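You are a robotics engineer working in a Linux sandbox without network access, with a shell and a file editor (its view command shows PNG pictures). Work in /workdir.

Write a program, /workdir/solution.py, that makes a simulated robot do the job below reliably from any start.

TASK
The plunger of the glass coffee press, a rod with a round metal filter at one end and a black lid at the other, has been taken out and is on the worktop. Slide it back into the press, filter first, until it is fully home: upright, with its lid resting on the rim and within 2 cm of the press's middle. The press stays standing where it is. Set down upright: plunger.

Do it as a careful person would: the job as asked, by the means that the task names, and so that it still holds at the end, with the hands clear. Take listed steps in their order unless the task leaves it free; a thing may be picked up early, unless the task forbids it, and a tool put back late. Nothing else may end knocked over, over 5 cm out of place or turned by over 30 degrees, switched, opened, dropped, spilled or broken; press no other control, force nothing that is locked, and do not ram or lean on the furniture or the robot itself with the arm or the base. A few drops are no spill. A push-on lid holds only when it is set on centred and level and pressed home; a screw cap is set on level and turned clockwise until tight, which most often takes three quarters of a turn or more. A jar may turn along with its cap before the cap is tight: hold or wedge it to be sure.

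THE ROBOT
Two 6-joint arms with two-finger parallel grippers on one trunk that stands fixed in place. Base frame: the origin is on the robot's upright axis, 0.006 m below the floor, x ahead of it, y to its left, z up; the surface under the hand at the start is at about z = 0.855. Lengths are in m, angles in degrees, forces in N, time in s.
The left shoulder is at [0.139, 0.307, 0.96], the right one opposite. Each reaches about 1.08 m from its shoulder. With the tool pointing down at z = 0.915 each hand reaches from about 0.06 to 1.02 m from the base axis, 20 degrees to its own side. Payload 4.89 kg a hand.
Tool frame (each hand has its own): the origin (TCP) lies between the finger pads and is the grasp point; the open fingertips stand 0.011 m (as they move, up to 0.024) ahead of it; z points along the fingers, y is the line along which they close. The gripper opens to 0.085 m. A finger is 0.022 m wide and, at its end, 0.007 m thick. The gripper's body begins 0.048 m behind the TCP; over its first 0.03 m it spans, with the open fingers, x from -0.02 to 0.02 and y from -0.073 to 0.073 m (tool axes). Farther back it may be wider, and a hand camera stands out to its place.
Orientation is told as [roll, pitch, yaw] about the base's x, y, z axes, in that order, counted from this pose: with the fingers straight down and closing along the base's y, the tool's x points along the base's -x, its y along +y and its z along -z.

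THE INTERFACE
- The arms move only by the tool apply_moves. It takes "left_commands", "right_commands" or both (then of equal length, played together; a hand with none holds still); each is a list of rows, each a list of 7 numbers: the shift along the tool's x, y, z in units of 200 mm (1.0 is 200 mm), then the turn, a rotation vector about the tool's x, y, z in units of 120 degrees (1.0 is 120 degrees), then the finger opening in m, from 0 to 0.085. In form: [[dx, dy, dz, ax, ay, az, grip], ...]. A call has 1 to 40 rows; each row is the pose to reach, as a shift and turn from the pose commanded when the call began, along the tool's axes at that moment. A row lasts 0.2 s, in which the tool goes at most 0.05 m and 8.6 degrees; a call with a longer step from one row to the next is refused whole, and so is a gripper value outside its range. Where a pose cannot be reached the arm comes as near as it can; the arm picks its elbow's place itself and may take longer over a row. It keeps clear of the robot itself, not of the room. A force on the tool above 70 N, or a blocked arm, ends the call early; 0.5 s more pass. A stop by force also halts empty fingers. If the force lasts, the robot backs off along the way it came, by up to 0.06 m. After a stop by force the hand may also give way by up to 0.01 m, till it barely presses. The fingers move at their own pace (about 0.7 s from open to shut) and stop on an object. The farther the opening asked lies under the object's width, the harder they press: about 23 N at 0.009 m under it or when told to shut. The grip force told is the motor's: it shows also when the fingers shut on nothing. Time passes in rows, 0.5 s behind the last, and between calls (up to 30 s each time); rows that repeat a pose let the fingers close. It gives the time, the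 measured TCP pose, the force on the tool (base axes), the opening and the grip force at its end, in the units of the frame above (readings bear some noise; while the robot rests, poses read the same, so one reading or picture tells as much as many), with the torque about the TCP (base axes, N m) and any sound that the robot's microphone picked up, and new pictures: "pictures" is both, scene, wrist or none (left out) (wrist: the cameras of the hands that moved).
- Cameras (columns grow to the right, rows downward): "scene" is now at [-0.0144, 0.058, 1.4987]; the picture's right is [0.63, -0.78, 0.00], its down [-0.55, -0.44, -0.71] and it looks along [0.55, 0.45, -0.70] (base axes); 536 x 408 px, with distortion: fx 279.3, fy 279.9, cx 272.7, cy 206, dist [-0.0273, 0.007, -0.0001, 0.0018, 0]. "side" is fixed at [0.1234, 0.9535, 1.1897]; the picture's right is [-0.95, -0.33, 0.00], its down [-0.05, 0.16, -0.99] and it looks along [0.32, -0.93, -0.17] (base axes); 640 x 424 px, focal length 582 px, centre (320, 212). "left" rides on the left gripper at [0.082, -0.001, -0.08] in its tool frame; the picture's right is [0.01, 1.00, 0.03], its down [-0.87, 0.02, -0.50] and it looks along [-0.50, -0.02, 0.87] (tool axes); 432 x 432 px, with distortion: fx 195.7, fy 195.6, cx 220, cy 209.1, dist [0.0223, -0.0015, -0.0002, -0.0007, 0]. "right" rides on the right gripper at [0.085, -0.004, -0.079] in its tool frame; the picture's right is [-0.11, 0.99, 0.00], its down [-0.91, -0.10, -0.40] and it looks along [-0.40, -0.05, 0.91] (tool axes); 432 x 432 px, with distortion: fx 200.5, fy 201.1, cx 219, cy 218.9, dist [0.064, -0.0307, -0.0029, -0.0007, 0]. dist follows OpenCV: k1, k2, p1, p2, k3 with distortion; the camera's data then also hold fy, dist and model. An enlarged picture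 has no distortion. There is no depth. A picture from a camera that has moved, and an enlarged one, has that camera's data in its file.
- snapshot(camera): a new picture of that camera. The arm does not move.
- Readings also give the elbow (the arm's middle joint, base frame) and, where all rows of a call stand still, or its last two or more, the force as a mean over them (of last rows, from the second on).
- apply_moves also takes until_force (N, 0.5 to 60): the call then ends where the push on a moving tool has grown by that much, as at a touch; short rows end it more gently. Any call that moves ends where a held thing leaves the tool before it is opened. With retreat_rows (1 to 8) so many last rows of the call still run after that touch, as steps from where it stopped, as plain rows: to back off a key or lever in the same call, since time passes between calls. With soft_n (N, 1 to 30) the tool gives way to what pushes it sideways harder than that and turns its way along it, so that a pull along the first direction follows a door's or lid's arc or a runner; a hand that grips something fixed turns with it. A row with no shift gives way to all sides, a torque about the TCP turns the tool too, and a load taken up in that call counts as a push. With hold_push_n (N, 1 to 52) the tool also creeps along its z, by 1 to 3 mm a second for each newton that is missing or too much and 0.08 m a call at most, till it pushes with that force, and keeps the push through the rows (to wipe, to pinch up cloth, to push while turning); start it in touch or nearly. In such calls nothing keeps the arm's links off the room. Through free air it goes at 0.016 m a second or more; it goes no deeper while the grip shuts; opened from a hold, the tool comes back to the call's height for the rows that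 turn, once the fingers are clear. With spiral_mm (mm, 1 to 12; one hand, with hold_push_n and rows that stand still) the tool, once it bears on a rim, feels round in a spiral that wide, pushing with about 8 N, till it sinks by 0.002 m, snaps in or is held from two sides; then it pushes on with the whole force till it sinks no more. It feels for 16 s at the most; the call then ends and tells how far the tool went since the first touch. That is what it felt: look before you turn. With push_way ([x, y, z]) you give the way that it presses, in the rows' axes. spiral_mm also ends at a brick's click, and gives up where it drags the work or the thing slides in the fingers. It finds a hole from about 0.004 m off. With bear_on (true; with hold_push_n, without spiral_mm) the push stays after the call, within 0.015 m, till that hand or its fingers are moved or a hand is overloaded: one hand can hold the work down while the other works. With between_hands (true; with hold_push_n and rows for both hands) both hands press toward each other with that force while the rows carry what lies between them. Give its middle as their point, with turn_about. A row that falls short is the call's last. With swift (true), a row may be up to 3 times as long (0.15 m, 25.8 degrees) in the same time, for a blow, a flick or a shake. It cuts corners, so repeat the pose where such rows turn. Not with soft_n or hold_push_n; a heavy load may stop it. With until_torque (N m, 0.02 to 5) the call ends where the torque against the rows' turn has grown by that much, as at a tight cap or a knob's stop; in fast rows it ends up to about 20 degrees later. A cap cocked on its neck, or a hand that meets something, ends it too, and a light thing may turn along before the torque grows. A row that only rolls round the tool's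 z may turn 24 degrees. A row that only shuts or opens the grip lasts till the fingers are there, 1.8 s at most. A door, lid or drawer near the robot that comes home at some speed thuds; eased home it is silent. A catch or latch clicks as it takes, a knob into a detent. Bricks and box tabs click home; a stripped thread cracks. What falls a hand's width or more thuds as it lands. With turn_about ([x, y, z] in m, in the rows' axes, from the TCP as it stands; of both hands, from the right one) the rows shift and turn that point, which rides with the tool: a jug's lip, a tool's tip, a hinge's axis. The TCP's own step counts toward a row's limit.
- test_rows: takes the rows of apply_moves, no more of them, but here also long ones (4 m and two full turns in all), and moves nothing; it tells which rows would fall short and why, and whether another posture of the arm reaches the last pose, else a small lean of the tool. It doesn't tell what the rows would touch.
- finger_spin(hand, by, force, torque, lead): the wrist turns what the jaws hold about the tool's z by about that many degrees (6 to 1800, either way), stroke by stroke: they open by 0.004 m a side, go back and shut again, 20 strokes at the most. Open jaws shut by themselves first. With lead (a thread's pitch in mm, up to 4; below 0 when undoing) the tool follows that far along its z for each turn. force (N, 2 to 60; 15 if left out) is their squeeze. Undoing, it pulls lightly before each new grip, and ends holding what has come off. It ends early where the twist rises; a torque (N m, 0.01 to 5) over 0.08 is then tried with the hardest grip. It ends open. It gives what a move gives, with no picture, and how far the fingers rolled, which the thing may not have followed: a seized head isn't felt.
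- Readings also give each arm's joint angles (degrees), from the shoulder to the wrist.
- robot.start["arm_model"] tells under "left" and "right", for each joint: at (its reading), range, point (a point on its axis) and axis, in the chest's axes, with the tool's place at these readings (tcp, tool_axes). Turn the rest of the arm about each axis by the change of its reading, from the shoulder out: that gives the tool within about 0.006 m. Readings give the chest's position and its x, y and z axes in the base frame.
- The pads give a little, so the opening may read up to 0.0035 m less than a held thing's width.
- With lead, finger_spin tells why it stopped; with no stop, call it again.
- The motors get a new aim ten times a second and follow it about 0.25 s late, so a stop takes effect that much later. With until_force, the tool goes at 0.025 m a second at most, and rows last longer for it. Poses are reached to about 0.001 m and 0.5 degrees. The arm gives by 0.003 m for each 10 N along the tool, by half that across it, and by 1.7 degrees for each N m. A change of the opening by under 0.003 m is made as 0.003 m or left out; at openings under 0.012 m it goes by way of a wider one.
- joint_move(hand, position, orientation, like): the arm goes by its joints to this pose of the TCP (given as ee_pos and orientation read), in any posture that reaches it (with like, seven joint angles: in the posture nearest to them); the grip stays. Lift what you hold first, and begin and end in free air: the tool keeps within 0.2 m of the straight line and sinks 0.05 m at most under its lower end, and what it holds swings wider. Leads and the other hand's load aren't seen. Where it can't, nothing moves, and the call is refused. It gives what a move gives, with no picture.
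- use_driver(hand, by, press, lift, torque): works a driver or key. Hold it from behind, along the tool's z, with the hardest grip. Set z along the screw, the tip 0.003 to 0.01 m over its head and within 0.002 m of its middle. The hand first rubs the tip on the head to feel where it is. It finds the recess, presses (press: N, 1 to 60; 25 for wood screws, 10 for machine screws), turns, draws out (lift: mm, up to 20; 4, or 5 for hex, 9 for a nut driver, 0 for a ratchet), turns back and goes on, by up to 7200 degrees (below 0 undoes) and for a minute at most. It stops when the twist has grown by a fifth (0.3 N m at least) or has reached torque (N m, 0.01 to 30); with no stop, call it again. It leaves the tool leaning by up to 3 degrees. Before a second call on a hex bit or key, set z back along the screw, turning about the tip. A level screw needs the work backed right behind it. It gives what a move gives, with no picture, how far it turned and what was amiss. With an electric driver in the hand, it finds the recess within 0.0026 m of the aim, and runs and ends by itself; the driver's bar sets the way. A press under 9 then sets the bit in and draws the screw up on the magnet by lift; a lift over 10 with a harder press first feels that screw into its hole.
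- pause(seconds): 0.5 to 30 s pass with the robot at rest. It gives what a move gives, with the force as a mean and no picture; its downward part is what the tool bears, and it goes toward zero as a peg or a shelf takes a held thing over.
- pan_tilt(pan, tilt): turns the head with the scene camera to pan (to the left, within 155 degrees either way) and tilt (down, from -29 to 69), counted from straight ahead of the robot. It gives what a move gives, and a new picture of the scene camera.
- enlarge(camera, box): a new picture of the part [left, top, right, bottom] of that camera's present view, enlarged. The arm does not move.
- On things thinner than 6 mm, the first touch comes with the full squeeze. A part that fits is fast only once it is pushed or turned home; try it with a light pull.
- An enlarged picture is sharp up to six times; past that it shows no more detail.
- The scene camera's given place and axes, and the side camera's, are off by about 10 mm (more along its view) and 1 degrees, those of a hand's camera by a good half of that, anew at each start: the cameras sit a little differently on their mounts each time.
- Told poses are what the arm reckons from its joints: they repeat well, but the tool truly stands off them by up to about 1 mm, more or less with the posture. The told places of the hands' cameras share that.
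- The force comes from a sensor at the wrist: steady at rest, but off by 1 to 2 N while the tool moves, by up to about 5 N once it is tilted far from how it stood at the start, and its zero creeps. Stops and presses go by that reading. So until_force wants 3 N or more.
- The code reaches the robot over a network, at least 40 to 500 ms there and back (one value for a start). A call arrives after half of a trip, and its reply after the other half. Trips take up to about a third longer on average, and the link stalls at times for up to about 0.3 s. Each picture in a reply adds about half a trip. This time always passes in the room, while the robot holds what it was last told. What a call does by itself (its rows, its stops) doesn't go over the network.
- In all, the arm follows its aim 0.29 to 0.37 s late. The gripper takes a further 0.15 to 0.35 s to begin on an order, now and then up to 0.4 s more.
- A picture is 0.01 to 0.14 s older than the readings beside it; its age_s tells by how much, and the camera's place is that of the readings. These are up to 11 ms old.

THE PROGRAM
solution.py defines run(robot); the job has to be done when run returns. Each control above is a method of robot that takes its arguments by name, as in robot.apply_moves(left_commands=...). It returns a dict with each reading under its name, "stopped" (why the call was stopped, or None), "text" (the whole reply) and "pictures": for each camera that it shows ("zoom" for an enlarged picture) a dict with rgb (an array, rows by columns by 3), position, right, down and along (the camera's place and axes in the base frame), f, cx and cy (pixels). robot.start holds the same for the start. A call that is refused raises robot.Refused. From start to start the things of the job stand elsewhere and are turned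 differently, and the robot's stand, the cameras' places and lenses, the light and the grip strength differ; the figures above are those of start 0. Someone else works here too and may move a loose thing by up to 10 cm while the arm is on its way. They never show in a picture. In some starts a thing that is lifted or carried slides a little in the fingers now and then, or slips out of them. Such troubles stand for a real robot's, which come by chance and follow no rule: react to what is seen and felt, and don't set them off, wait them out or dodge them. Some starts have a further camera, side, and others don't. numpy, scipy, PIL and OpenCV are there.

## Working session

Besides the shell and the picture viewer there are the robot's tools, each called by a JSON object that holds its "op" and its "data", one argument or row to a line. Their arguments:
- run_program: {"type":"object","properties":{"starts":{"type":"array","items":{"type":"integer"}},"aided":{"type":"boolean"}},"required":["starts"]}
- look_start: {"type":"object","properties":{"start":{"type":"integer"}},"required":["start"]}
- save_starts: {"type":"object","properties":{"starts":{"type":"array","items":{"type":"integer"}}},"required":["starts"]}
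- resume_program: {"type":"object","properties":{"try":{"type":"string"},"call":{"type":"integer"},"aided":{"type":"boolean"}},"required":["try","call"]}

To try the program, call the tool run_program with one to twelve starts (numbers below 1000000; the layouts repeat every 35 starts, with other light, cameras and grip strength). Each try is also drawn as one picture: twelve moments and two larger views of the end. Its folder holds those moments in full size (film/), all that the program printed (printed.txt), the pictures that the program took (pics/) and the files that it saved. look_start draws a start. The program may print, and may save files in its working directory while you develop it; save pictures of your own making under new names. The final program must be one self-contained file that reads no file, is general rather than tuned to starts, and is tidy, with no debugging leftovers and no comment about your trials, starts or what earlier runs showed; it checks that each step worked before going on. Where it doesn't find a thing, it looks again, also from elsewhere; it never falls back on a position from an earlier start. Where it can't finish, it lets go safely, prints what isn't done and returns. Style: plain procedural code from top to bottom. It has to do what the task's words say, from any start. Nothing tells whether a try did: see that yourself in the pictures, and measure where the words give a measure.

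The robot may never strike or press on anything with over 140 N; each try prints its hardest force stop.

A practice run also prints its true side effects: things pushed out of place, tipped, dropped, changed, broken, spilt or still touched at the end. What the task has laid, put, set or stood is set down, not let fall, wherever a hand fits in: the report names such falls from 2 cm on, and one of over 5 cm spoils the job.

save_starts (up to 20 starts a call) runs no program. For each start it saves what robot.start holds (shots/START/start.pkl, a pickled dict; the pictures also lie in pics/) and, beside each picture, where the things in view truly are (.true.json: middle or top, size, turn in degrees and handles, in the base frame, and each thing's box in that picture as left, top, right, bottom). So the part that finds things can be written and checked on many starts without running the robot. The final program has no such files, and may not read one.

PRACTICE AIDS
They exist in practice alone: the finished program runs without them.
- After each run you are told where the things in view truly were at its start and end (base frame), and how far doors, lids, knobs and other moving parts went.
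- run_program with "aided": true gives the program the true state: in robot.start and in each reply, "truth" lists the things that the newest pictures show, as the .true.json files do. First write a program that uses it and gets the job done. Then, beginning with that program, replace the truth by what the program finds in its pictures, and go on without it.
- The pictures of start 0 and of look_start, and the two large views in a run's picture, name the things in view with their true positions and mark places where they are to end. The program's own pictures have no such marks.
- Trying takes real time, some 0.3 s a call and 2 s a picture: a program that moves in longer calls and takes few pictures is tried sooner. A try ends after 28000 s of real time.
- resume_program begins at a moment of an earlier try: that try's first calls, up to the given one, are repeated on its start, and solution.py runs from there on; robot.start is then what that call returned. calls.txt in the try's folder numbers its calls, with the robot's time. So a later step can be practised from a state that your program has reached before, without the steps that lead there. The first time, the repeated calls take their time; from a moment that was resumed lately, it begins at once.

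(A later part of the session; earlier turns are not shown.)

{"op": "run_program", "data": {
  "starts": [0,2,5],
  "aided": true
}}

```text
start 0: the program ran to its end; ended at 37 s after 30 calls; force stops 0; side effects: none; picture: runs/005_start0/film.png
truly, at the start (base frame, m): plunger middle [0.564, 0.35, 0.949], turned -106.0 degrees; press top [0.436, 0.113, 0.866], turned -175.0 degrees; coffee press middle [0.411, 0.111, 0.936], turned -175.0 degrees; flask cap middle [0.65, 0.044, 0.982], turned -14.0 degrees; flask cap middle [0.641, 0.171, 0.984], turned 177.0 degrees; vacuum flask middle [0.65, 0.044, 0.917], turned -14.0 degrees; travel mug middle [0.641, 0.171, 0.919], turned 177.0 degrees; top brewing unit drawer middle [0.515, 0.016, 0.74], slid to 0.0 (shut 0.0, open 0.443); tap spout middle [0.692, 0.705, 1.109], turned to 0.0 degrees (shut 0.0, open 60.0); flask cap middle [0.771, 0.404, 1.074], turned -28.0 degrees
truly, at the end (base frame, m): plunger middle [0.437, 0.112, 0.97], turned -106.0 degrees; press top [0.436, 0.113, 0.866], turned -175.0 degrees; coffee press middle [0.411, 0.111, 0.936], turned -175.0 degrees; flask cap middle [0.641, 0.171, 0.984], turned 177.0 degrees; flask cap middle [0.65, 0.044, 0.982], turned -14.0 degrees; travel mug middle [0.641, 0.171, 0.919], turned 177.0 degrees; vacuum flask middle [0.65, 0.044, 0.917], turned -14.0 degrees; top brewing unit drawer middle [0.515, 0.016, 0.74], slid to 0.0 (shut 0.0, open 0.443)
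truly, parts that move: top brewing unit drawer slides from 0 (shut) to 443 (open) mm: 0 at the start, 0 to 0 on the way, 0 at the end; tap spout turns from 0 (shut) to 60 (open) degrees: 0 at the start, 0 to 0 on the way, 0 at the end; tap lever turns from 0 (shut) to 40 (open) degrees: -0 at the start, -0 to -0 on the way, -0 at the end
_top_z': [1.045, 1.235], 'handles': [[0.563, 0.35, 1.227]]}
left t 17.5 err [ 1.1 -0.9 -0.7] F [0.0, 0.4, -1.9] [-0.03, -0.05, -0.02] w 0.0289 22.6 None []
{'name': 'plunger', 'centre': [0.436, 0.113, 1.13], 'size': [0.091, 0.091, 0.189], 'yaw': -106.0, 'tilt': 1, 'foot_top_z': [1.035, 1.226], 'handles': [[0.437, 0.113, 1.217]]} [0.436 0.113 1.016]
left t 21.2 err [0.1 0.5 0.2] F [-0.2, 0.3, -1.7] [-0.02, -0.08, 0.01] w 0.0289 22.8 None []
left t 23.9 err [0.7 0.  0.5] F [-0.4, -0.1, -1.2] [0.04, -0.07, 0.03] w 0.0289 22.7 None []
left t 27.4 err [-0.5  0.4 -0.2] F [-0.2, 0.8, -1.2] [-0.08, -0.05, -0.02] w 0.0289 22.7 None []
left t 30.3 err [ 0.3 -0.6 -0.6] F [0.0, -0.2, -0.6] [0.04, -0.01, 0.03] w 0.0289 22.4 None []
left t 32.0 err [ 0.6 -0.9 39.5] F [-0.1, 0.3, -0.6] [-0.02, -0.08, -0.01] w 0.0289 22.9 stopped in row 4 (left hand): the force on the tool changed by as much as was asked; the commanded pose now lies on the row's line, as far along as the tool got []
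time: 32.0
left_ee_pos: [0.4331, 0.1137, 1.0669]
left_orientation: [0.2, -25.4, -23.7]
left_wrist_force: [-0.1, 0.3, -0.6]
left_ft_torque: [-0.02, -0.08, -0.01]
left_grip_width: 0.0289
left_grasp_force: 22.9
left_joint angles: [23.3, -13.6, 0.0, 123.1, 134.9, 90.1, -0.4]
left_elbow: [-0.035, 0.453, 1.3729]
right_ee_pos: [0.42, -0.1288, 1.2362]
right_orientation: [-0.1, -25.2, 77.5]
right_wrist_force: [-0.4, 0.1, -0.4]
right_ft_torque: [0.0, -0.04, -0.02]
right_grip_width: 0.0851
right_grasp_force: 0.0
right_joint angles: [9.3, -16.5, 0.0, 96.1, 89.6, 66.8, -66.2]
right_elbow: [-0.0601, -0.4329, 1.368]
left joints allow a turn about the tool's z of: [170.0, -170.0]
chest position: [-0.0, -0.0001, 0.9601]
chest axes: [[1.0, 0.0, 0.0], [0.0, 1.0, 0.0], [0.0, 0.0, 1.0]]
head pan, tilt: [39.1, 44.8]
stopped in row 4 (left hand): the force on the tool changed by as much as was asked; the commanded pose now lies on the row's line, as far along as the tool got
{'name': 'plunger', 'centre': [0.437, 0.112, 0.97], 'size': [0.091, 0.091, 0.189], 'yaw': -107.0, 'tilt': 0, 'foot_top_z': [0.875, 1.064], 'handles': [[0.437, 0.112, 1.056]]}
left t 34.2 err [0.  0.1 0.1] F [0.0, -0.2, -0.8] [0.04, -0.07, 0.03] w 0.06 0.0 None []
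left t 35.7 err [-0.2  0.6  0.2] F [0.1, -0.2, -1.2] [0.03, -0.09, 0.01] w 0.06 0.0 None []
{'name': 'plunger', 'centre': [0.437, 0.112, 0.97], 'size': [0.091, 0.091, 0.189], 'yaw': -106.0, 'tilt': 0, 'foot_top_z': [0.875, 1.064], 'handles': [[0.437, 0.112, 1.056]]} [0.436 0.113 1.016]

start 2: the program ran to its end; ended at 35 s after 27 calls; force stops 0; side effects: press lid on the floor; picture: runs/005_start2/film.png
truly, at the start (base frame, m): plunger middle [0.517, -0.004, 0.981], turned 16.0 degrees; press top [0.336, -0.17, 0.895], turned 47.0 degrees; flask cap middle [0.652, 0.067, 1.11], turned -102.0 degrees; vacuum flask middle [0.652, 0.067, 0.993], turned -102.0 degrees; coffee press middle [0.353, -0.151, 0.967], turned 47.0 degrees; mug middle [0.707, -0.045, 0.932], turned 90.0 degrees
truly, at the end (base frame, m): plunger middle [0.408, -1.437, 0.051], turned 161.0 degrees; flask cap middle [0.652, 0.067, 1.11], turned -102.0 degrees; coffee press middle [0.353, -0.151, 0.967], turned 47.0 degrees; tap spout middle [0.653, 0.584, 1.145], turned to 0.0 degrees (shut 0.0, open 60.0); vacuum flask middle [0.652, 0.067, 0.993], turned -102.0 degrees
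truly, parts that move: tap spout turns from 0 (shut) to 60 (open) degrees: 0 at the start, 0 to 0 on the way, 0 at the end; top brewing unit drawer slides from 0 (shut) to 457 (open) mm: 0 at the start, 0 to 0 on the way, 0 at the end
296 75.8 None []
right t 18.5 err [-0.1 -0.8 -0.1] F [0.0, 0.8, -1.1] [-0.12, 0.01, -0.04] w 0.0299 75.9 None []
{'name': 'plunger', 'centre': [0.517, -0.005, 1.156], 'size': [0.094, 0.094, 0.195], 'yaw': 15.0, 'tilt': 1, 'foot_top_z': [1.058, 1.255], 'handles': [[0.516, -0.006, 1.245]]}
right t 21.2 err [-0.8  0.4 -1.8] F [0.5, 0.6, -1.1] [-0.1, 0.08, 0.01] w 0.0299 75.6 None []
{'name': 'plunger', 'centre': [0.335, -0.167, 1.156], 'size': [0.094, 0.094, 0.195], 'yaw': 15.0, 'tilt': 2, 'foot_top_z': [1.056, 1.256], 'handles': [[0.334, -0.171, 1.245]]} [ 0.336 -0.17   1.05 ]
right t 26.5 err [ 0.7 -0.2  0.8] F [0.4, 0.6, -0.8] [-0.11, 0.1, -0.03] w 0.0299 75.7 None []
right t 28.4 err [ 0.1  0.  29.3] F [0.1, 0.3, 1.2] [-0.06, 0.0, -0.04] w 0.0299 74.9 stopped in row 5 (right hand): the force on the tool changed by as much as was asked; the commanded pose now lies on the row's line, as far along as the tool got []
time: 28.4
left_ee_pos: [0.4198, 0.2729, 1.27]
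left_orientation: [0.1, -25.0, -89.1]
left_wrist_force: [0.3, 0.7, -1.1]
left_ft_torque: [-0.15, 0.03, -0.01]
left_grip_width: 0.0853
left_grasp_force: 0.0
left_joint angles: [-14.6, -18.1, 0.0, 87.8, 63.5, 65.8, -105.0]
left_elbow: [-0.066, 0.3801, 1.3641]
right_ee_pos: [0.3332, -0.1762, 1.2562]
right_orientation: [0.0, -25.1, 42.2]
right_wrist_force: [0.1, 0.3, 1.2]
right_ft_torque: [-0.06, 0.0, -0.04]
right_grip_width: 0.0299
right_grasp_force: 74.9
right_joint angles: [11.0, -33.9, 0.0, 105.2, 93.1, 77.3, -28.8]
right_elbow: [-0.174, -0.4579, 1.3129]
right joints allow a turn about the tool's z of: [200.0, -140.0]
chest position: [-0.0001, 0.0, 0.9601]
chest axes: [[1.0, 0.0, 0.0001], [0.0, 1.0, 0.0], [-0.0001, 0.0, 1.0]]
head pan, tilt: [-5.7, 54.1]
stopped in row 5 (right hand): the force on the tool changed by as much as was asked; the commanded pose now lies on the row's line, as far along as the tool got
{'name': 'plunger', 'centre': [0.336, -0.17, 1.146], 'size': [0.094, 0.094, 0.195], 'yaw': 15.0, 'tilt': 2, 'foot_top_z': [1.046, 1.246], 'handles': [[0.335, -0.174, 1.235]]}
right t 31.0 err [-0.5  0.2  0. ] F [0.3, 0.7, 0.4] [-0.11, 0.06, -0.03] w 0.0603 0.0 None [('heard', 'thud')]
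right t 32.7 err [ 0.3 -0.5  0.4] F [0.8, 1.2, 0.4] [-0.16, 0.13, -0.04] w 0.0603 0.0 None [('heard', 'thud')]
{'name': 'plunger', 'centre': [0.433, -1.45, 0.051], 'size': [0.094, 0.094, 0.195], 'yaw': -50.0, 'tilt': 87, 'foot_top_z': [-0.008, 0.111], 'handles': [[0.475, -1.371, 0.057]]} [ 0.335 -0.17   1.05 ]

start 5: the program ran to its end; ended at 29 s after 30 calls; force stops 0; side effects: none; picture: runs/005_start5/film.png
truly, at the start (base frame, m): plunger middle [0.56, 0.141, 0.941], turned 0.0 degrees; press top [0.557, -0.163, 0.859], turned 84.0 degrees; coffee press middle [0.559, -0.139, 0.927], turned 84.0 degrees; tap spout middle [0.75, 0.507, 1.099], turned to 0.0 degrees (shut 0.0, open 60.0); bag of sugar middle [0.655, -0.358, 0.911], turned 174.0 degrees; mug middle [0.707, -0.011, 0.895], turned 83.0 degrees; top brewing unit drawer middle [0.466, -0.138, 0.734], slid to 0.0 (shut 0.0, open 0.439)
truly, at the end (base frame, m): plunger middle [0.557, -0.163, 0.961], turned 1.0 degrees; press top [0.557, -0.163, 0.859], turned 84.0 degrees; coffee press middle [0.559, -0.139, 0.927], turned 84.0 degrees; bag of sugar middle [0.655, -0.358, 0.911], turned 174.0 degrees; tap spout middle [0.75, 0.507, 1.099], turned to 0.0 degrees (shut 0.0, open 60.0); mug middle [0.707, -0.011, 0.895], turned 83.0 degrees; top brewing unit drawer middle [0.466, -0.138, 0.734], slid to 0.0 (shut 0.0, open 0.439)
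truly, parts that move: tap spout turns from 0 (shut) to 60 (open) degrees: 0 at the start, 0 to 0 on the way, 0 at the end; top brewing unit drawer slides from 0 (shut) to 439 (open) mm: 0 at the start, 0 to 0 on the way, 0 at the end; tap lever turns from 0 (shut) to 40 (open) degrees: -0 at the start, -0 to -0 on the way, -0 at the end
z': [1.036, 1.224], 'handles': [[0.56, 0.141, 1.216]]}
right t 14.3 err [ 0.4  0.5 -0.8] F [0.5, 0.1, -1.0] [-0.03, 0.1, -0.02] w 0.0288 64.1 None []
{'name': 'plunger', 'centre': [0.557, -0.163, 1.118], 'size': [0.09, 0.09, 0.187], 'yaw': 0.0, 'tilt': 0, 'foot_top_z': [1.025, 1.212], 'handles': [[0.558, -0.162, 1.204]]} [ 0.557 -0.163  1.007]
right t 15.9 err [ 0.1 -0.1 -0.5] F [0.6, 0.0, -1.4] [0.0, 0.1, -0.01] w 0.0288 63.5 None []
right t 18.4 err [ 0.2  0.  -0.3] F [0.7, -0.6, -0.2] [0.02, 0.17, 0.03] w 0.0288 63.8 None []
right t 21.4 err [-0.4  0.1  0.5] F [0.5, -0.6, -0.7] [0.05, 0.12, 0.02] w 0.0288 64.0 None []
right t 24.3 err [ 0.4 -1.1  0.1] F [1.0, -1.0, -0.5] [0.1, 0.18, 0.05] w 0.0288 64.0 None []
right t 25.7 err [-0.7 -0.6 43.3] F [0.8, 0.1, 1.3] [0.07, 0.13, -0.02] w 0.0288 63.2 stopped in row 4 (right hand): the force on the tool changed by as much as was asked; the commanded pose now lies on the row's line, as far along as the tool got []
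time: 25.7
left_ee_pos: [0.4584, 0.3485, 1.2269]
left_orientation: [0.3, -25.1, -74.3]
left_wrist_force: [-0.1, -0.1, 0.6]
left_ft_torque: [0.02, -0.03, 0.03]
left_grip_width: 0.0851
left_grasp_force: 0.1
left_joint angles: [-25.4, -18.6, 0.0, 95.2, 72.4, 65.2, -100.5]
left_elbow: [-0.0598, 0.3551, 1.363]
right_ee_pos: [0.5529, -0.1664, 1.0589]
right_orientation: [0.0, -25.3, 39.5]
right_wrist_force: [0.8, 0.1, 1.3]
right_ft_torque: [0.07, 0.13, -0.02]
right_grip_width: 0.0288
right_grasp_force: 63.2
right_joint angles: [7.3, -3.2, 0.0, 114.8, 133.3, 76.9, -29.6]
right_elbow: [0.0349, -0.4159, 1.384]
right joints allow a turn about the tool's z of: [200.0, -140.0]
chest position: [-0.0001, -0.0001, 0.9598]
chest axes: [[1.0, 0.0, 0.0], [0.0, 1.0, 0.0], [0.0, 0.0, 1.0]]
head pan, tilt: [-4.0, 42.9]
stopped in row 4 (right hand): the force on the tool changed by as much as was asked; the commanded pose now lies on the row's line, as far along as the tool got
{'name': 'plunger', 'centre': [0.557, -0.163, 0.961], 'size': [0.09, 0.09, 0.187], 'yaw': 0.0, 'tilt': 0, 'foot_top_z': [0.868, 1.055], 'handles': [[0.557, -0.163, 1.047]]}
right t 27.3 err [ 0.9 -0.2 -0.2] F [0.7, -0.7, 0.7] [0.07, 0.14, 0.03] w 0.0605 0.1 None []
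right t 28.6 err [-0.6  0.5  0.1] F [1.1, -0.6, 0.1] [0.08, 0.15, 0.02] w 0.0605 0.1 None []
{'name': 'plunger', 'centre': [0.557, -0.163, 0.961], 'size': [0.09, 0.09, 0.187], 'yaw': 1.0, 'tilt': 0, 'foot_top_z': [0.868, 1.055], 'handles': [[0.557, -0.163, 1.047]]} [ 0.557 -0.163  1.007]
```

```bash
cd /workdir; head -12 runs/005_start2/printed.txt; cut -c1-150 runs/005_start2/calls.txt | head -30; cat > mont.py <<'E'
import pickle,cv2,numpy as np,sys
L=pickle.load(open(sys.argv[1]+'/log.pkl','rb'))
ims=[]
for l in L:
    im=(255*(l['pic']['rgb'][:,:,::-1]/255.)**0.65).astype('uint8')
    H,W=im.shape[:2];x=(W-H)//2;im=cv2.resize(im[:,x:x+H],(380,380));cv2.putText(im,l['cam']+' '+l['tag'],(5,20),0,0.6,(0,255,255),1);ims.append(im)
while len(ims)%4: ims.append(ims[0]*0)
cv2.imwrite('pics/mont.png',np.vstack([np.hstack(ims[i:i+4]) for i in range(0,len(ims),4)]))
E
python mont.py runs/005_start2
```

```text
left t 3.3 err [-0.3 -0.4  0. ] F [0.4, 0.1, -0.4] [-0.03, 0.02, 0.01] w 0.0853 0.0 None []
right t 6.8 err [0.2 0.5 0.3] F [0.6, 0.7, 0.6] [-0.09, 0.11, -0.02] w 0.0853 0.0 None []
right t 12.9 err [ 0.1 -0.2  0.1] F [0.5, 0.7, 0.2] [-0.08, 0.05, 0.02] w 0.0603 0.1 None []
right t 14.3 err [-0.3 -0.3 -0.6] F [0.4, 0.3, 1.0] [-0.07, 0.11, 0.02] w 0.0603 0.0 None []
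right t 16.2 err [0.7 0.4 0.6] F [0.4, 0.3, 0.8] [-0.1, 0.09, 0.03] w 0.0296 75.8 None []
right t 18.5 err [-0.1 -0.8 -0.1] F [0.0, 0.8, -1.1] [-0.12, 0.01, -0.04] w 0.0299 75.9 None []
{'name': 'plunger', 'centre': [0.517, -0.005, 1.156], 'size': [0.094, 0.094, 0.195], 'yaw': 15.0, 'tilt': 1, 'foot_top_z': [1.058, 1.255], 'handles': [[0.516, -0.006, 1.245]]}
right t 21.2 err [-0.8  0.4 -1.8] F [0.5, 0.6, -1.1] [-0.1, 0.08, 0.01] w 0.0299 75.6 None []
{'name': 'plunger', 'centre': [0.335, -0.167, 1.156], 'size': [0.094, 0.094, 0.195], 'yaw': 15.0, 'tilt': 2, 'foot_top_z': [1.056, 1.256], 'handles': [[0.334, -0.171, 1.245]]} [ 0.336 -0.17   1.05 ]
right t 26.5 err [ 0.7 -0.2  0.8] F [0.4, 0.6, -0.8] [-0.11, 0.1, -0.03] w 0.0299 75.7 None []
right t 28.4 err [ 0.1  0.  29.3] F [0.1, 0.3, 1.2] [-0.06, 0.0, -0.04] w 0.0299 74.9 stopped in row 5 (right hand): the force on the tool changed by as much as was asked; the commanded pose now lies on the row's line, as far along as the tool got []
time: 28.4
1 3.3 s apply_moves
2 6.8 s apply_moves
3 7.2 s enlarge
4 7.9 s enlarge
5 8.5 s enlarge
6 9.2 s enlarge
7 9.9 s enlarge
8 10.5 s enlarge
9 12.9 s apply_moves
10 14.3 s apply_moves
11 16.2 s apply_moves
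12 18.5 s apply_moves
13 21.2 s apply_moves
14 21.7 s enlarge
15 22.3 s enlarge
16 23.0 s enlarge
17 23.7 s enlarge
18 24.3 s enlarge
19 25.0 s enlarge
20 26.5 s apply_moves
21 28.4 s apply_moves
22 28.9 s enlarge
23 31.0 s apply_moves
24 32.7 s apply_moves
25 33.1 s enlarge
26 33.8 s enlarge
27 34.5 s enlarge
```

View /workdir/pics/mont.png

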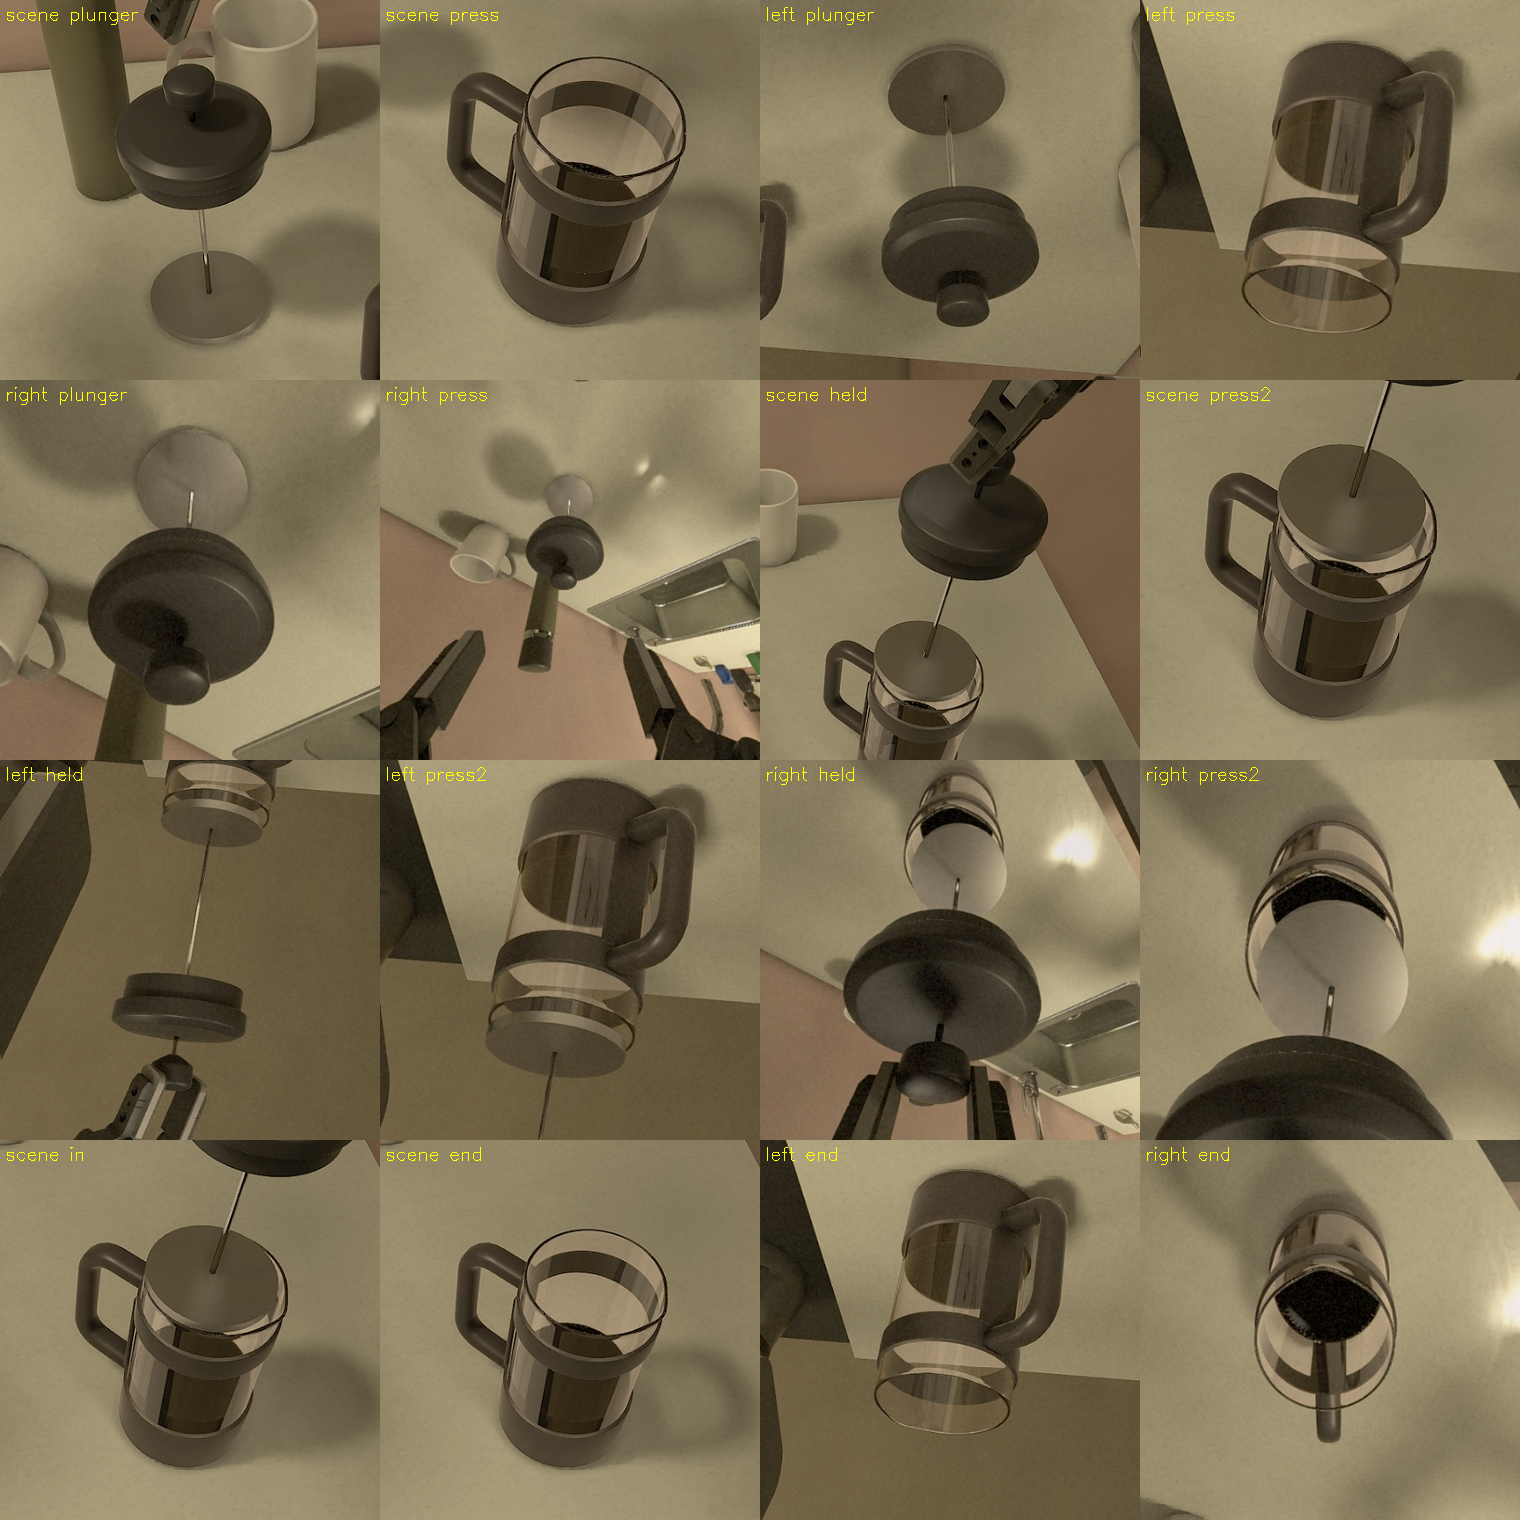

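```bash
cd /workdir; python -c "
import pickle,cv2,numpy as np
T,o=pickle.load(open('runs/004_start0/z.pkl','rb'))
T,o2=pickle.load(open('runs/004_start54/z.pkl','rb'))
L=pickle.load(open('runs/005_start5/log.pkl','rb'))
g=lambda z:(255*(z['rgb'][:,:,::-1]/255.)**0.6).astype('uint8')
a=cv2.resize(g(o[0])[20:200,220:420],None,fx=3.5,fy=3.5,interpolation=cv2.INTER_CUBIC)
b=cv2.resize(g(o2[0])[95:275,330:530],None,fx=3.5,fy=3.5,interpolation=cv2.INTER_CUBIC)
cv2.imwrite('pics/a.png',np.hstack([a,b]))
"
```

```text
(no output)
```

View /workdir/pics/a.png

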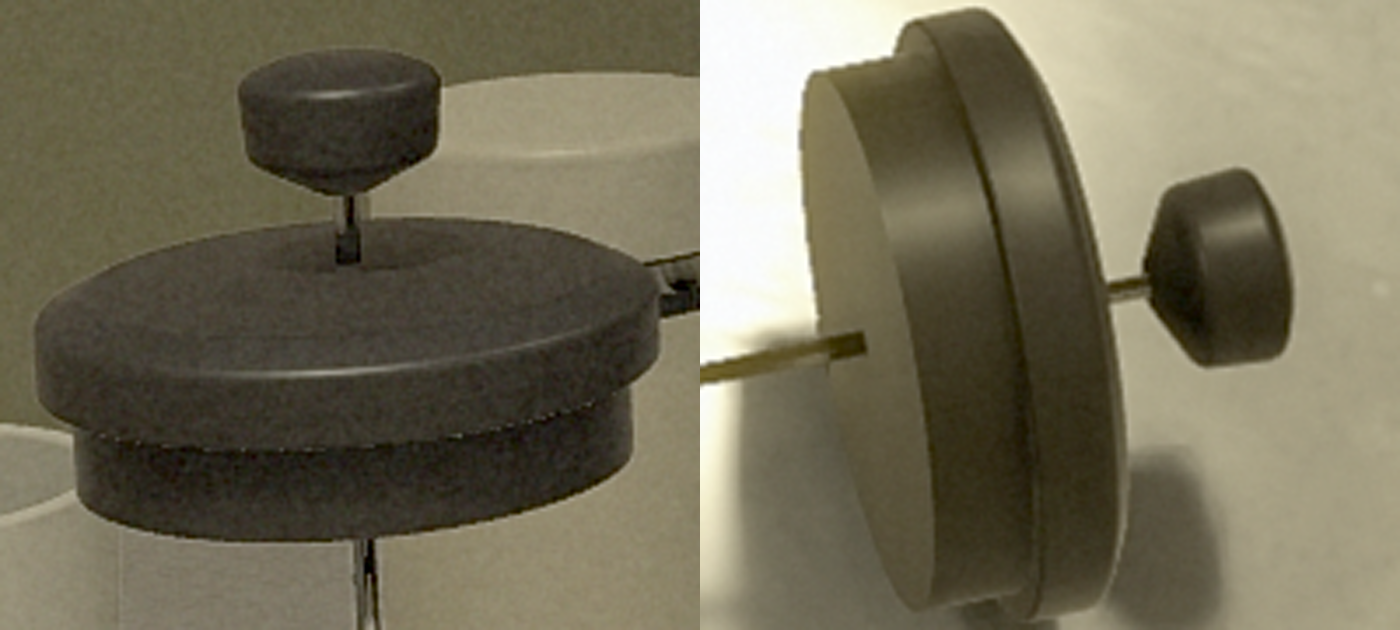

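```bash
mkdir -p /workdir/dev; cd /workdir/dev; cat > vis0.py <<'E'
import cv2, numpy as np
from scipy.optimize import least_squares
from scipy.spatial.transform import Rotation
UP=np.array([0,0,1.])
SHAPES={'plunger':{
 'filter':[(40,0),(40,5)],
 'plug':[(40.8,127),(40.8,141)],
 'lid':[(45.7,141),(45.7,151),(39,155),(3,159)],
 'knob':[(3,168),(13.8,175.5),(14.6,186),(12,188.5)]},
 'press':{
 'foot':[(44,0.5),(45,2),(45,46)],
 'band':[(45,118),(45,137)],
 'hole_low':[(43.3,118)],'hole_high':[(43.3,137)],
 'glass':[(45,46),(43.3,161)],
 'rim':[(42.6,160.5)]}}
def unit(v): return v/np.linalg.norm(v,axis=-1,keepdims=True)
def camera_of(p):
    A=np.column_stack([p['right'],p['down'],p['along']])
    return dict(eye=np.array(p['position']),axes=Rotation.from_matrix(A).as_matrix(),f=p['f'],centre=np.array([p['cx'],p['cy']])-0.5)
def project(cam,P):
    d=(P-cam['eye'])@cam['axes']
    return d[...,:2]/np.maximum(d[...,2:],0.01)*cam['f']+cam['centre']
def place(local,foot,axis,size):
    radial=local[:,:3]-np.outer(local[:,:3]@axis,axis)
    return foot+size[0]*radial+size[1]*local[:,3:]*axis
def inside(hull,px,margin):
    e=np.roll(hull,-1,0)-hull
    n=np.column_stack([e[:,1],-e[:,0]]);n/=np.linalg.norm(n,axis=1,keepdims=True)+1e-9
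    return (px@n.T-(hull*n).sum(1)).max(1)<margin
def outline(kind,cam,foot,axis,size,step=0.003,shape=None):
    shape=shape or SHAPES[kind]
    a=unit(np.cross(axis,np.eye(3)[np.argmin(abs(axis))]));b=np.cross(axis,a)
    t=np.linspace(0,2*np.pi,72,endpoint=False)
    ring=np.outer(np.cos(t),a)+np.outer(np.sin(t),b)
    hulls={};edges={}
    for name,prof in shape.items():
        local=np.vstack([np.column_stack([ring*r,np.full(72,h)]) for r,h in prof])/1000
        P=place(local,foot,axis,size);px=project(cam,P)
        idx=cv2.convexHull(px.astype(np.float32),returnPoints=False)[:,0]
        hulls[name]=px[idx];nx=np.roll(idx,-1)
        e=px[nx]-px[idx];L=np.linalg.norm(e,axis=1)+1e-9;cum=np.r_[0,np.cumsum(L)]
        k=cam['f']/((P.mean(0)-cam['eye'])@cam['axes'][:,2])
        s=np.arange(0,cum[-1],step*k);i=np.searchsorted(cum,s,side='right')-1;w=((s-cum[i])/L[i])[:,None]
        edges[name]=dict(local=local[idx[i]]*(1-w)+local[nx[i]]*w,px=px[idx[i]]+e[i]*w,normal=np.column_stack([e[i,1],-e[i,0]])/L[i,None],part=np.full(len(s),name,'U10'),k=np.full(len(s),k),
           v0=idx[i]//72,v1=nx[i]//72,w=w[:,0])
    out=[]
    for name,e in edges.items():
        cover=lambda o,m=0.001: inside(hulls[o],e['px'],m*e['k'])
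        keep=np.ones(len(e['px']),bool)
        if kind=='plunger':
            lid_near=(cam['eye']-foot)@axis>0.07
            for o in hulls:
                if o!=name and not (o=='filter' and lid_near) and not (name=='filter' and not lid_near): keep&=~cover(o)
        elif name=='glass': continue
        elif name=='foot': keep=~cover('glass')
        elif name.startswith('hole'):
            keep=cover('hole_low' if name=='hole_high' else 'hole_high',-0.002);e['normal']=-e['normal']
        out.append({a:v[keep] for a,v in e.items()})
    o={a:np.concatenate([e[a] for e in out]) for a in out[0]}
    o['px']=project(cam,place(o['local'],foot,axis,size))
    return o
def prep(rgb):
    return cv2.GaussianBlur(rgb.astype(np.float32),(0,0),0.8)
def match(img,o,reach):
    t=np.arange(-reach-2,reach+2.01,0.5)
    n=o['normal'];tg=np.column_stack([-n[:,1],n[:,0]])
    prof=0
    for s in(-2,-1,0,1,2):
        g=(o['px'][:,None]+tg[:,None]*s+n[:,None]*t[None,:,None]).astype(np.float32)
        prof=prof+cv2.remap(img,g[...,0],g[...,1],cv2.INTER_LINEAR,borderMode=cv2.BORDER_REPLICATE)/5
    d=(prof[:,5:-1]-prof[:,1:-5]);lev=prof.mean((1,2))[:,None]+15
    r=d.mean(2)
    m=o['part']=='filter';r[m]=np.sqrt((d[m]**2).mean(2))
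    m=o['part']=='rim';gy=prof.mean(2);r[m]=(gy[:,6:]+gy[:,:-6]-2*gy[:,3:-3])[m]
    r=r/lev;t=t[3:-3]
    peak=(r[:,1:-1]>=r[:,2:])&(r[:,1:-1]>r[:,:-2])
    sc=np.where(peak,np.sqrt(np.clip(r[:,1:-1],0,0.4)),0)*np.exp(-0.5*(t[1:-1]/reach)**2)
    j=sc.argmax(1)+1;i=np.arange(len(j))
    a,b,c=r[i,j-1],r[i,j],r[i,j+1]
    off=t[j]+0.25*np.clip((a-c)/np.minimum(a-2*b+c,-1e-6),-1,1)
    H,W=img.shape[:2];ok=(o['px']>3).all(1)&(o['px']<[W-4,H-4]).all(1)&(sc.max(1)>0)
    return off,np.where(ok,b,0)
def refine(kind,cam,img,foot,axis,size,free_axis=True,reaches=(14,10,7,5,4,3,3),shape=None):
    for reach in reaches:
        o=outline(kind,cam,foot,axis,size,shape=shape);off,st=match(img,o,reach)
        w=np.clip((st-0.02)/0.06,0,1);tgt=o['px']+o['normal']*off[:,None]
        def res(x):
            ax=unit(axis+x[3:])
            return np.r_[w*((project(cam,place(o['local'],foot+x[:3],ax,size))-tgt)*o['normal']).sum(1),x[3:]*(20 if free_axis else 1e4)]
        def loss(z):
            r=np.array([np.log1p(z),1/(1+z),0*z]);r[:,-3:]=[z[-3:],np.ones(3),np.zeros(3)];return r
        x=least_squares(res,np.zeros(6),loss=loss,f_scale=reach/6,x_scale=0.01,max_nfev=15).x
        foot=foot+x[:3];axis=unit(axis+x[3:])
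    return foot,axis
def draw(rgb,o,off=None,st=None,z=2):
    im=cv2.resize((255*(rgb[:,:,::-1]/255.)**0.6).astype('uint8'),None,fx=z,fy=z,interpolation=cv2.INTER_CUBIC)
    for i,p in enumerate(o['px']):
        good=off is None or (abs(off[i])<1.2 and st[i]>0.04)
        cv2.circle(im,tuple(np.round((p+0.5)*z-0.5).astype(int).tolist()),1,(0,255,0) if good else (0,0,255),-1)
    return im
def shift(img,o,rng):
    g=np.log(img.mean(2)+15);gx=cv2.Sobel(g,cv2.CV_32F,1,0)/8;gy=cv2.Sobel(g,cv2.CV_32F,0,1)/8
    m=np.hypot(gx,gy)+1e-6;maps=[]
    for k in range(16):
        c=(gx*np.cos(k*np.pi/8)+gy*np.sin(k*np.pi/8))/m
        r=np.clip((c-0.8)/0.15,0,1)*np.clip((m-0.012)/0.04,0,1)
        maps.append(np.pad(cv2.blur(cv2.dilate(r,np.ones((5,5))),(5,5)),1000))
    acc=0
    for p,n,part in zip(np.round(o['px']).astype(int)+1000,o['normal'],o['part']):
        k=int(round(np.arctan2(n[1],n[0])*8/np.pi))%16
        sl=np.s_[p[1]-rng:p[1]+rng+1,p[0]-rng:p[0]+rng+1]
        acc=acc+(np.maximum(maps[k][sl],maps[(k+8)%16][sl]) if part in('filter','rim') else maps[k][sl])
    y,x=np.unravel_index(acc.argmax(),acc.shape)
    return np.array([x-rng,y-rng]),acc.max()/len(o['px'])
E
cat > calib.py <<'E'
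from vis0 import *
import pickle,glob
V=[]
def pr(T):
    c=T['coffee press'];y=np.radians(c['yaw'])
    p=np.array(c['centre'])-(c['size'][0]-c['size'][1])/2*np.array([np.cos(y),np.sin(y),0])*0.92;p[2]=c['foot_top_z'][0];return p,UP
def pl(T):
    c=T['plunger'];a=unit(np.array(c['handles'][0])-c['centre']);return np.array(c['centre'])-a*c['size'][2]/2,a
for s in (0,54):
    T,o=pickle.load(open(f'../runs/004_start{s}/z.pkl','rb'))
    for i,z in enumerate(o): V.append((('plunger','press')[i%2],z,T))
for r in sorted(glob.glob('../runs/005*/log.pkl')):
    for l in pickle.load(open(r,'rb')):
        if l['tag'] in('plunger','press') and l['pic']['f']>300: V.append((l['tag'],l['pic'],l['T']))
        if l['tag']=='end' and 'start2' in r: V.append(('press',l['pic'],l['T']))
F=[];ims=[]
for kind,z,T in V:
    cam=camera_of(z);img=prep(z['rgb']);foot,axis=(pl if kind=='plunger' else pr)(T)
    s=(sum(T['coffee press']['size'])+sum(T['plunger']['size'][1:]))/0.675;size=np.array([s,s])
    o=outline(kind,cam,foot,axis,size);d,sc=shift(img,o,90)
    foot=foot+cam['axes'][:,:2]@d/o['k'].mean()
    foot,axis=refine(kind,cam,img,foot,axis,size)
    o=outline(kind,cam,foot,axis,size);off,st=match(img,o,3)
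    q=((abs(off)<1.2)&(st>0.04)).mean()
    print(kind,round(s,3),d,round(sc,2),round(q,2))
    F.append((kind,z,foot,axis,size,q))
    im=draw(z['rgb'],o,off,st,1);H,W=im.shape[:2];x=(W-408)//2;ims.append(im[:408,x:x+408])
pickle.dump(F,open('F.pkl','wb'))
ims=ims[:12]
cv2.imwrite('../pics/a.png',np.vstack([np.hstack(ims[i:i+4]) for i in range(0,len(ims),4)]))
E
python calib.py
```

```text
plunger 1.0 [ 4 -6] 0.91 0.81
press 1.0 [ 3 -8] 0.94 0.78
plunger 1.0 [-14  11] 0.93 0.84
press 1.0 [ 1 14] 0.77 0.64
plunger 1.041 [ -3 -11] 0.8 0.8
press 1.041 [-1 -7] 0.88 0.69
plunger 1.041 [ -2 -16] 0.83 0.91
press 1.041 [ -5 -11] 0.94 0.59
plunger 1.0 [-13  10] 0.93 0.9
press 1.0 [ 1 13] 0.77 0.67
plunger 1.0 [-5 13] 0.83 0.68
press 1.0 [-7 12] 0.95 0.65
plunger 1.0 [-2 11] 0.92 0.79
press 1.0 [1 8] 0.35 0.26
plunger 1.033 [10  8] 0.93 0.75
press 1.033 [11  2] 0.88 0.59
plunger 1.033 [ 4 -2] 0.93 0.74
press 1.033 [ 9 -3] 0.94 0.64
plunger 1.033 [-6 -8] 0.75 0.68
press 1.033 [9 2] 0.9 0.64
press 1.033 [ 8 -3] 0.94 0.62
press 1.033 [-6 -9] 0.88 0.72
plunger 0.99 [ 3 24] 0.86 0.88
press 0.99 [-2 30] 0.92 0.7
plunger 0.99 [-10   8] 0.91 0.85
press 0.99 [-8  7] 0.77 0.46
plunger 0.99 [ 5 -9] 0.87 0.82
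```

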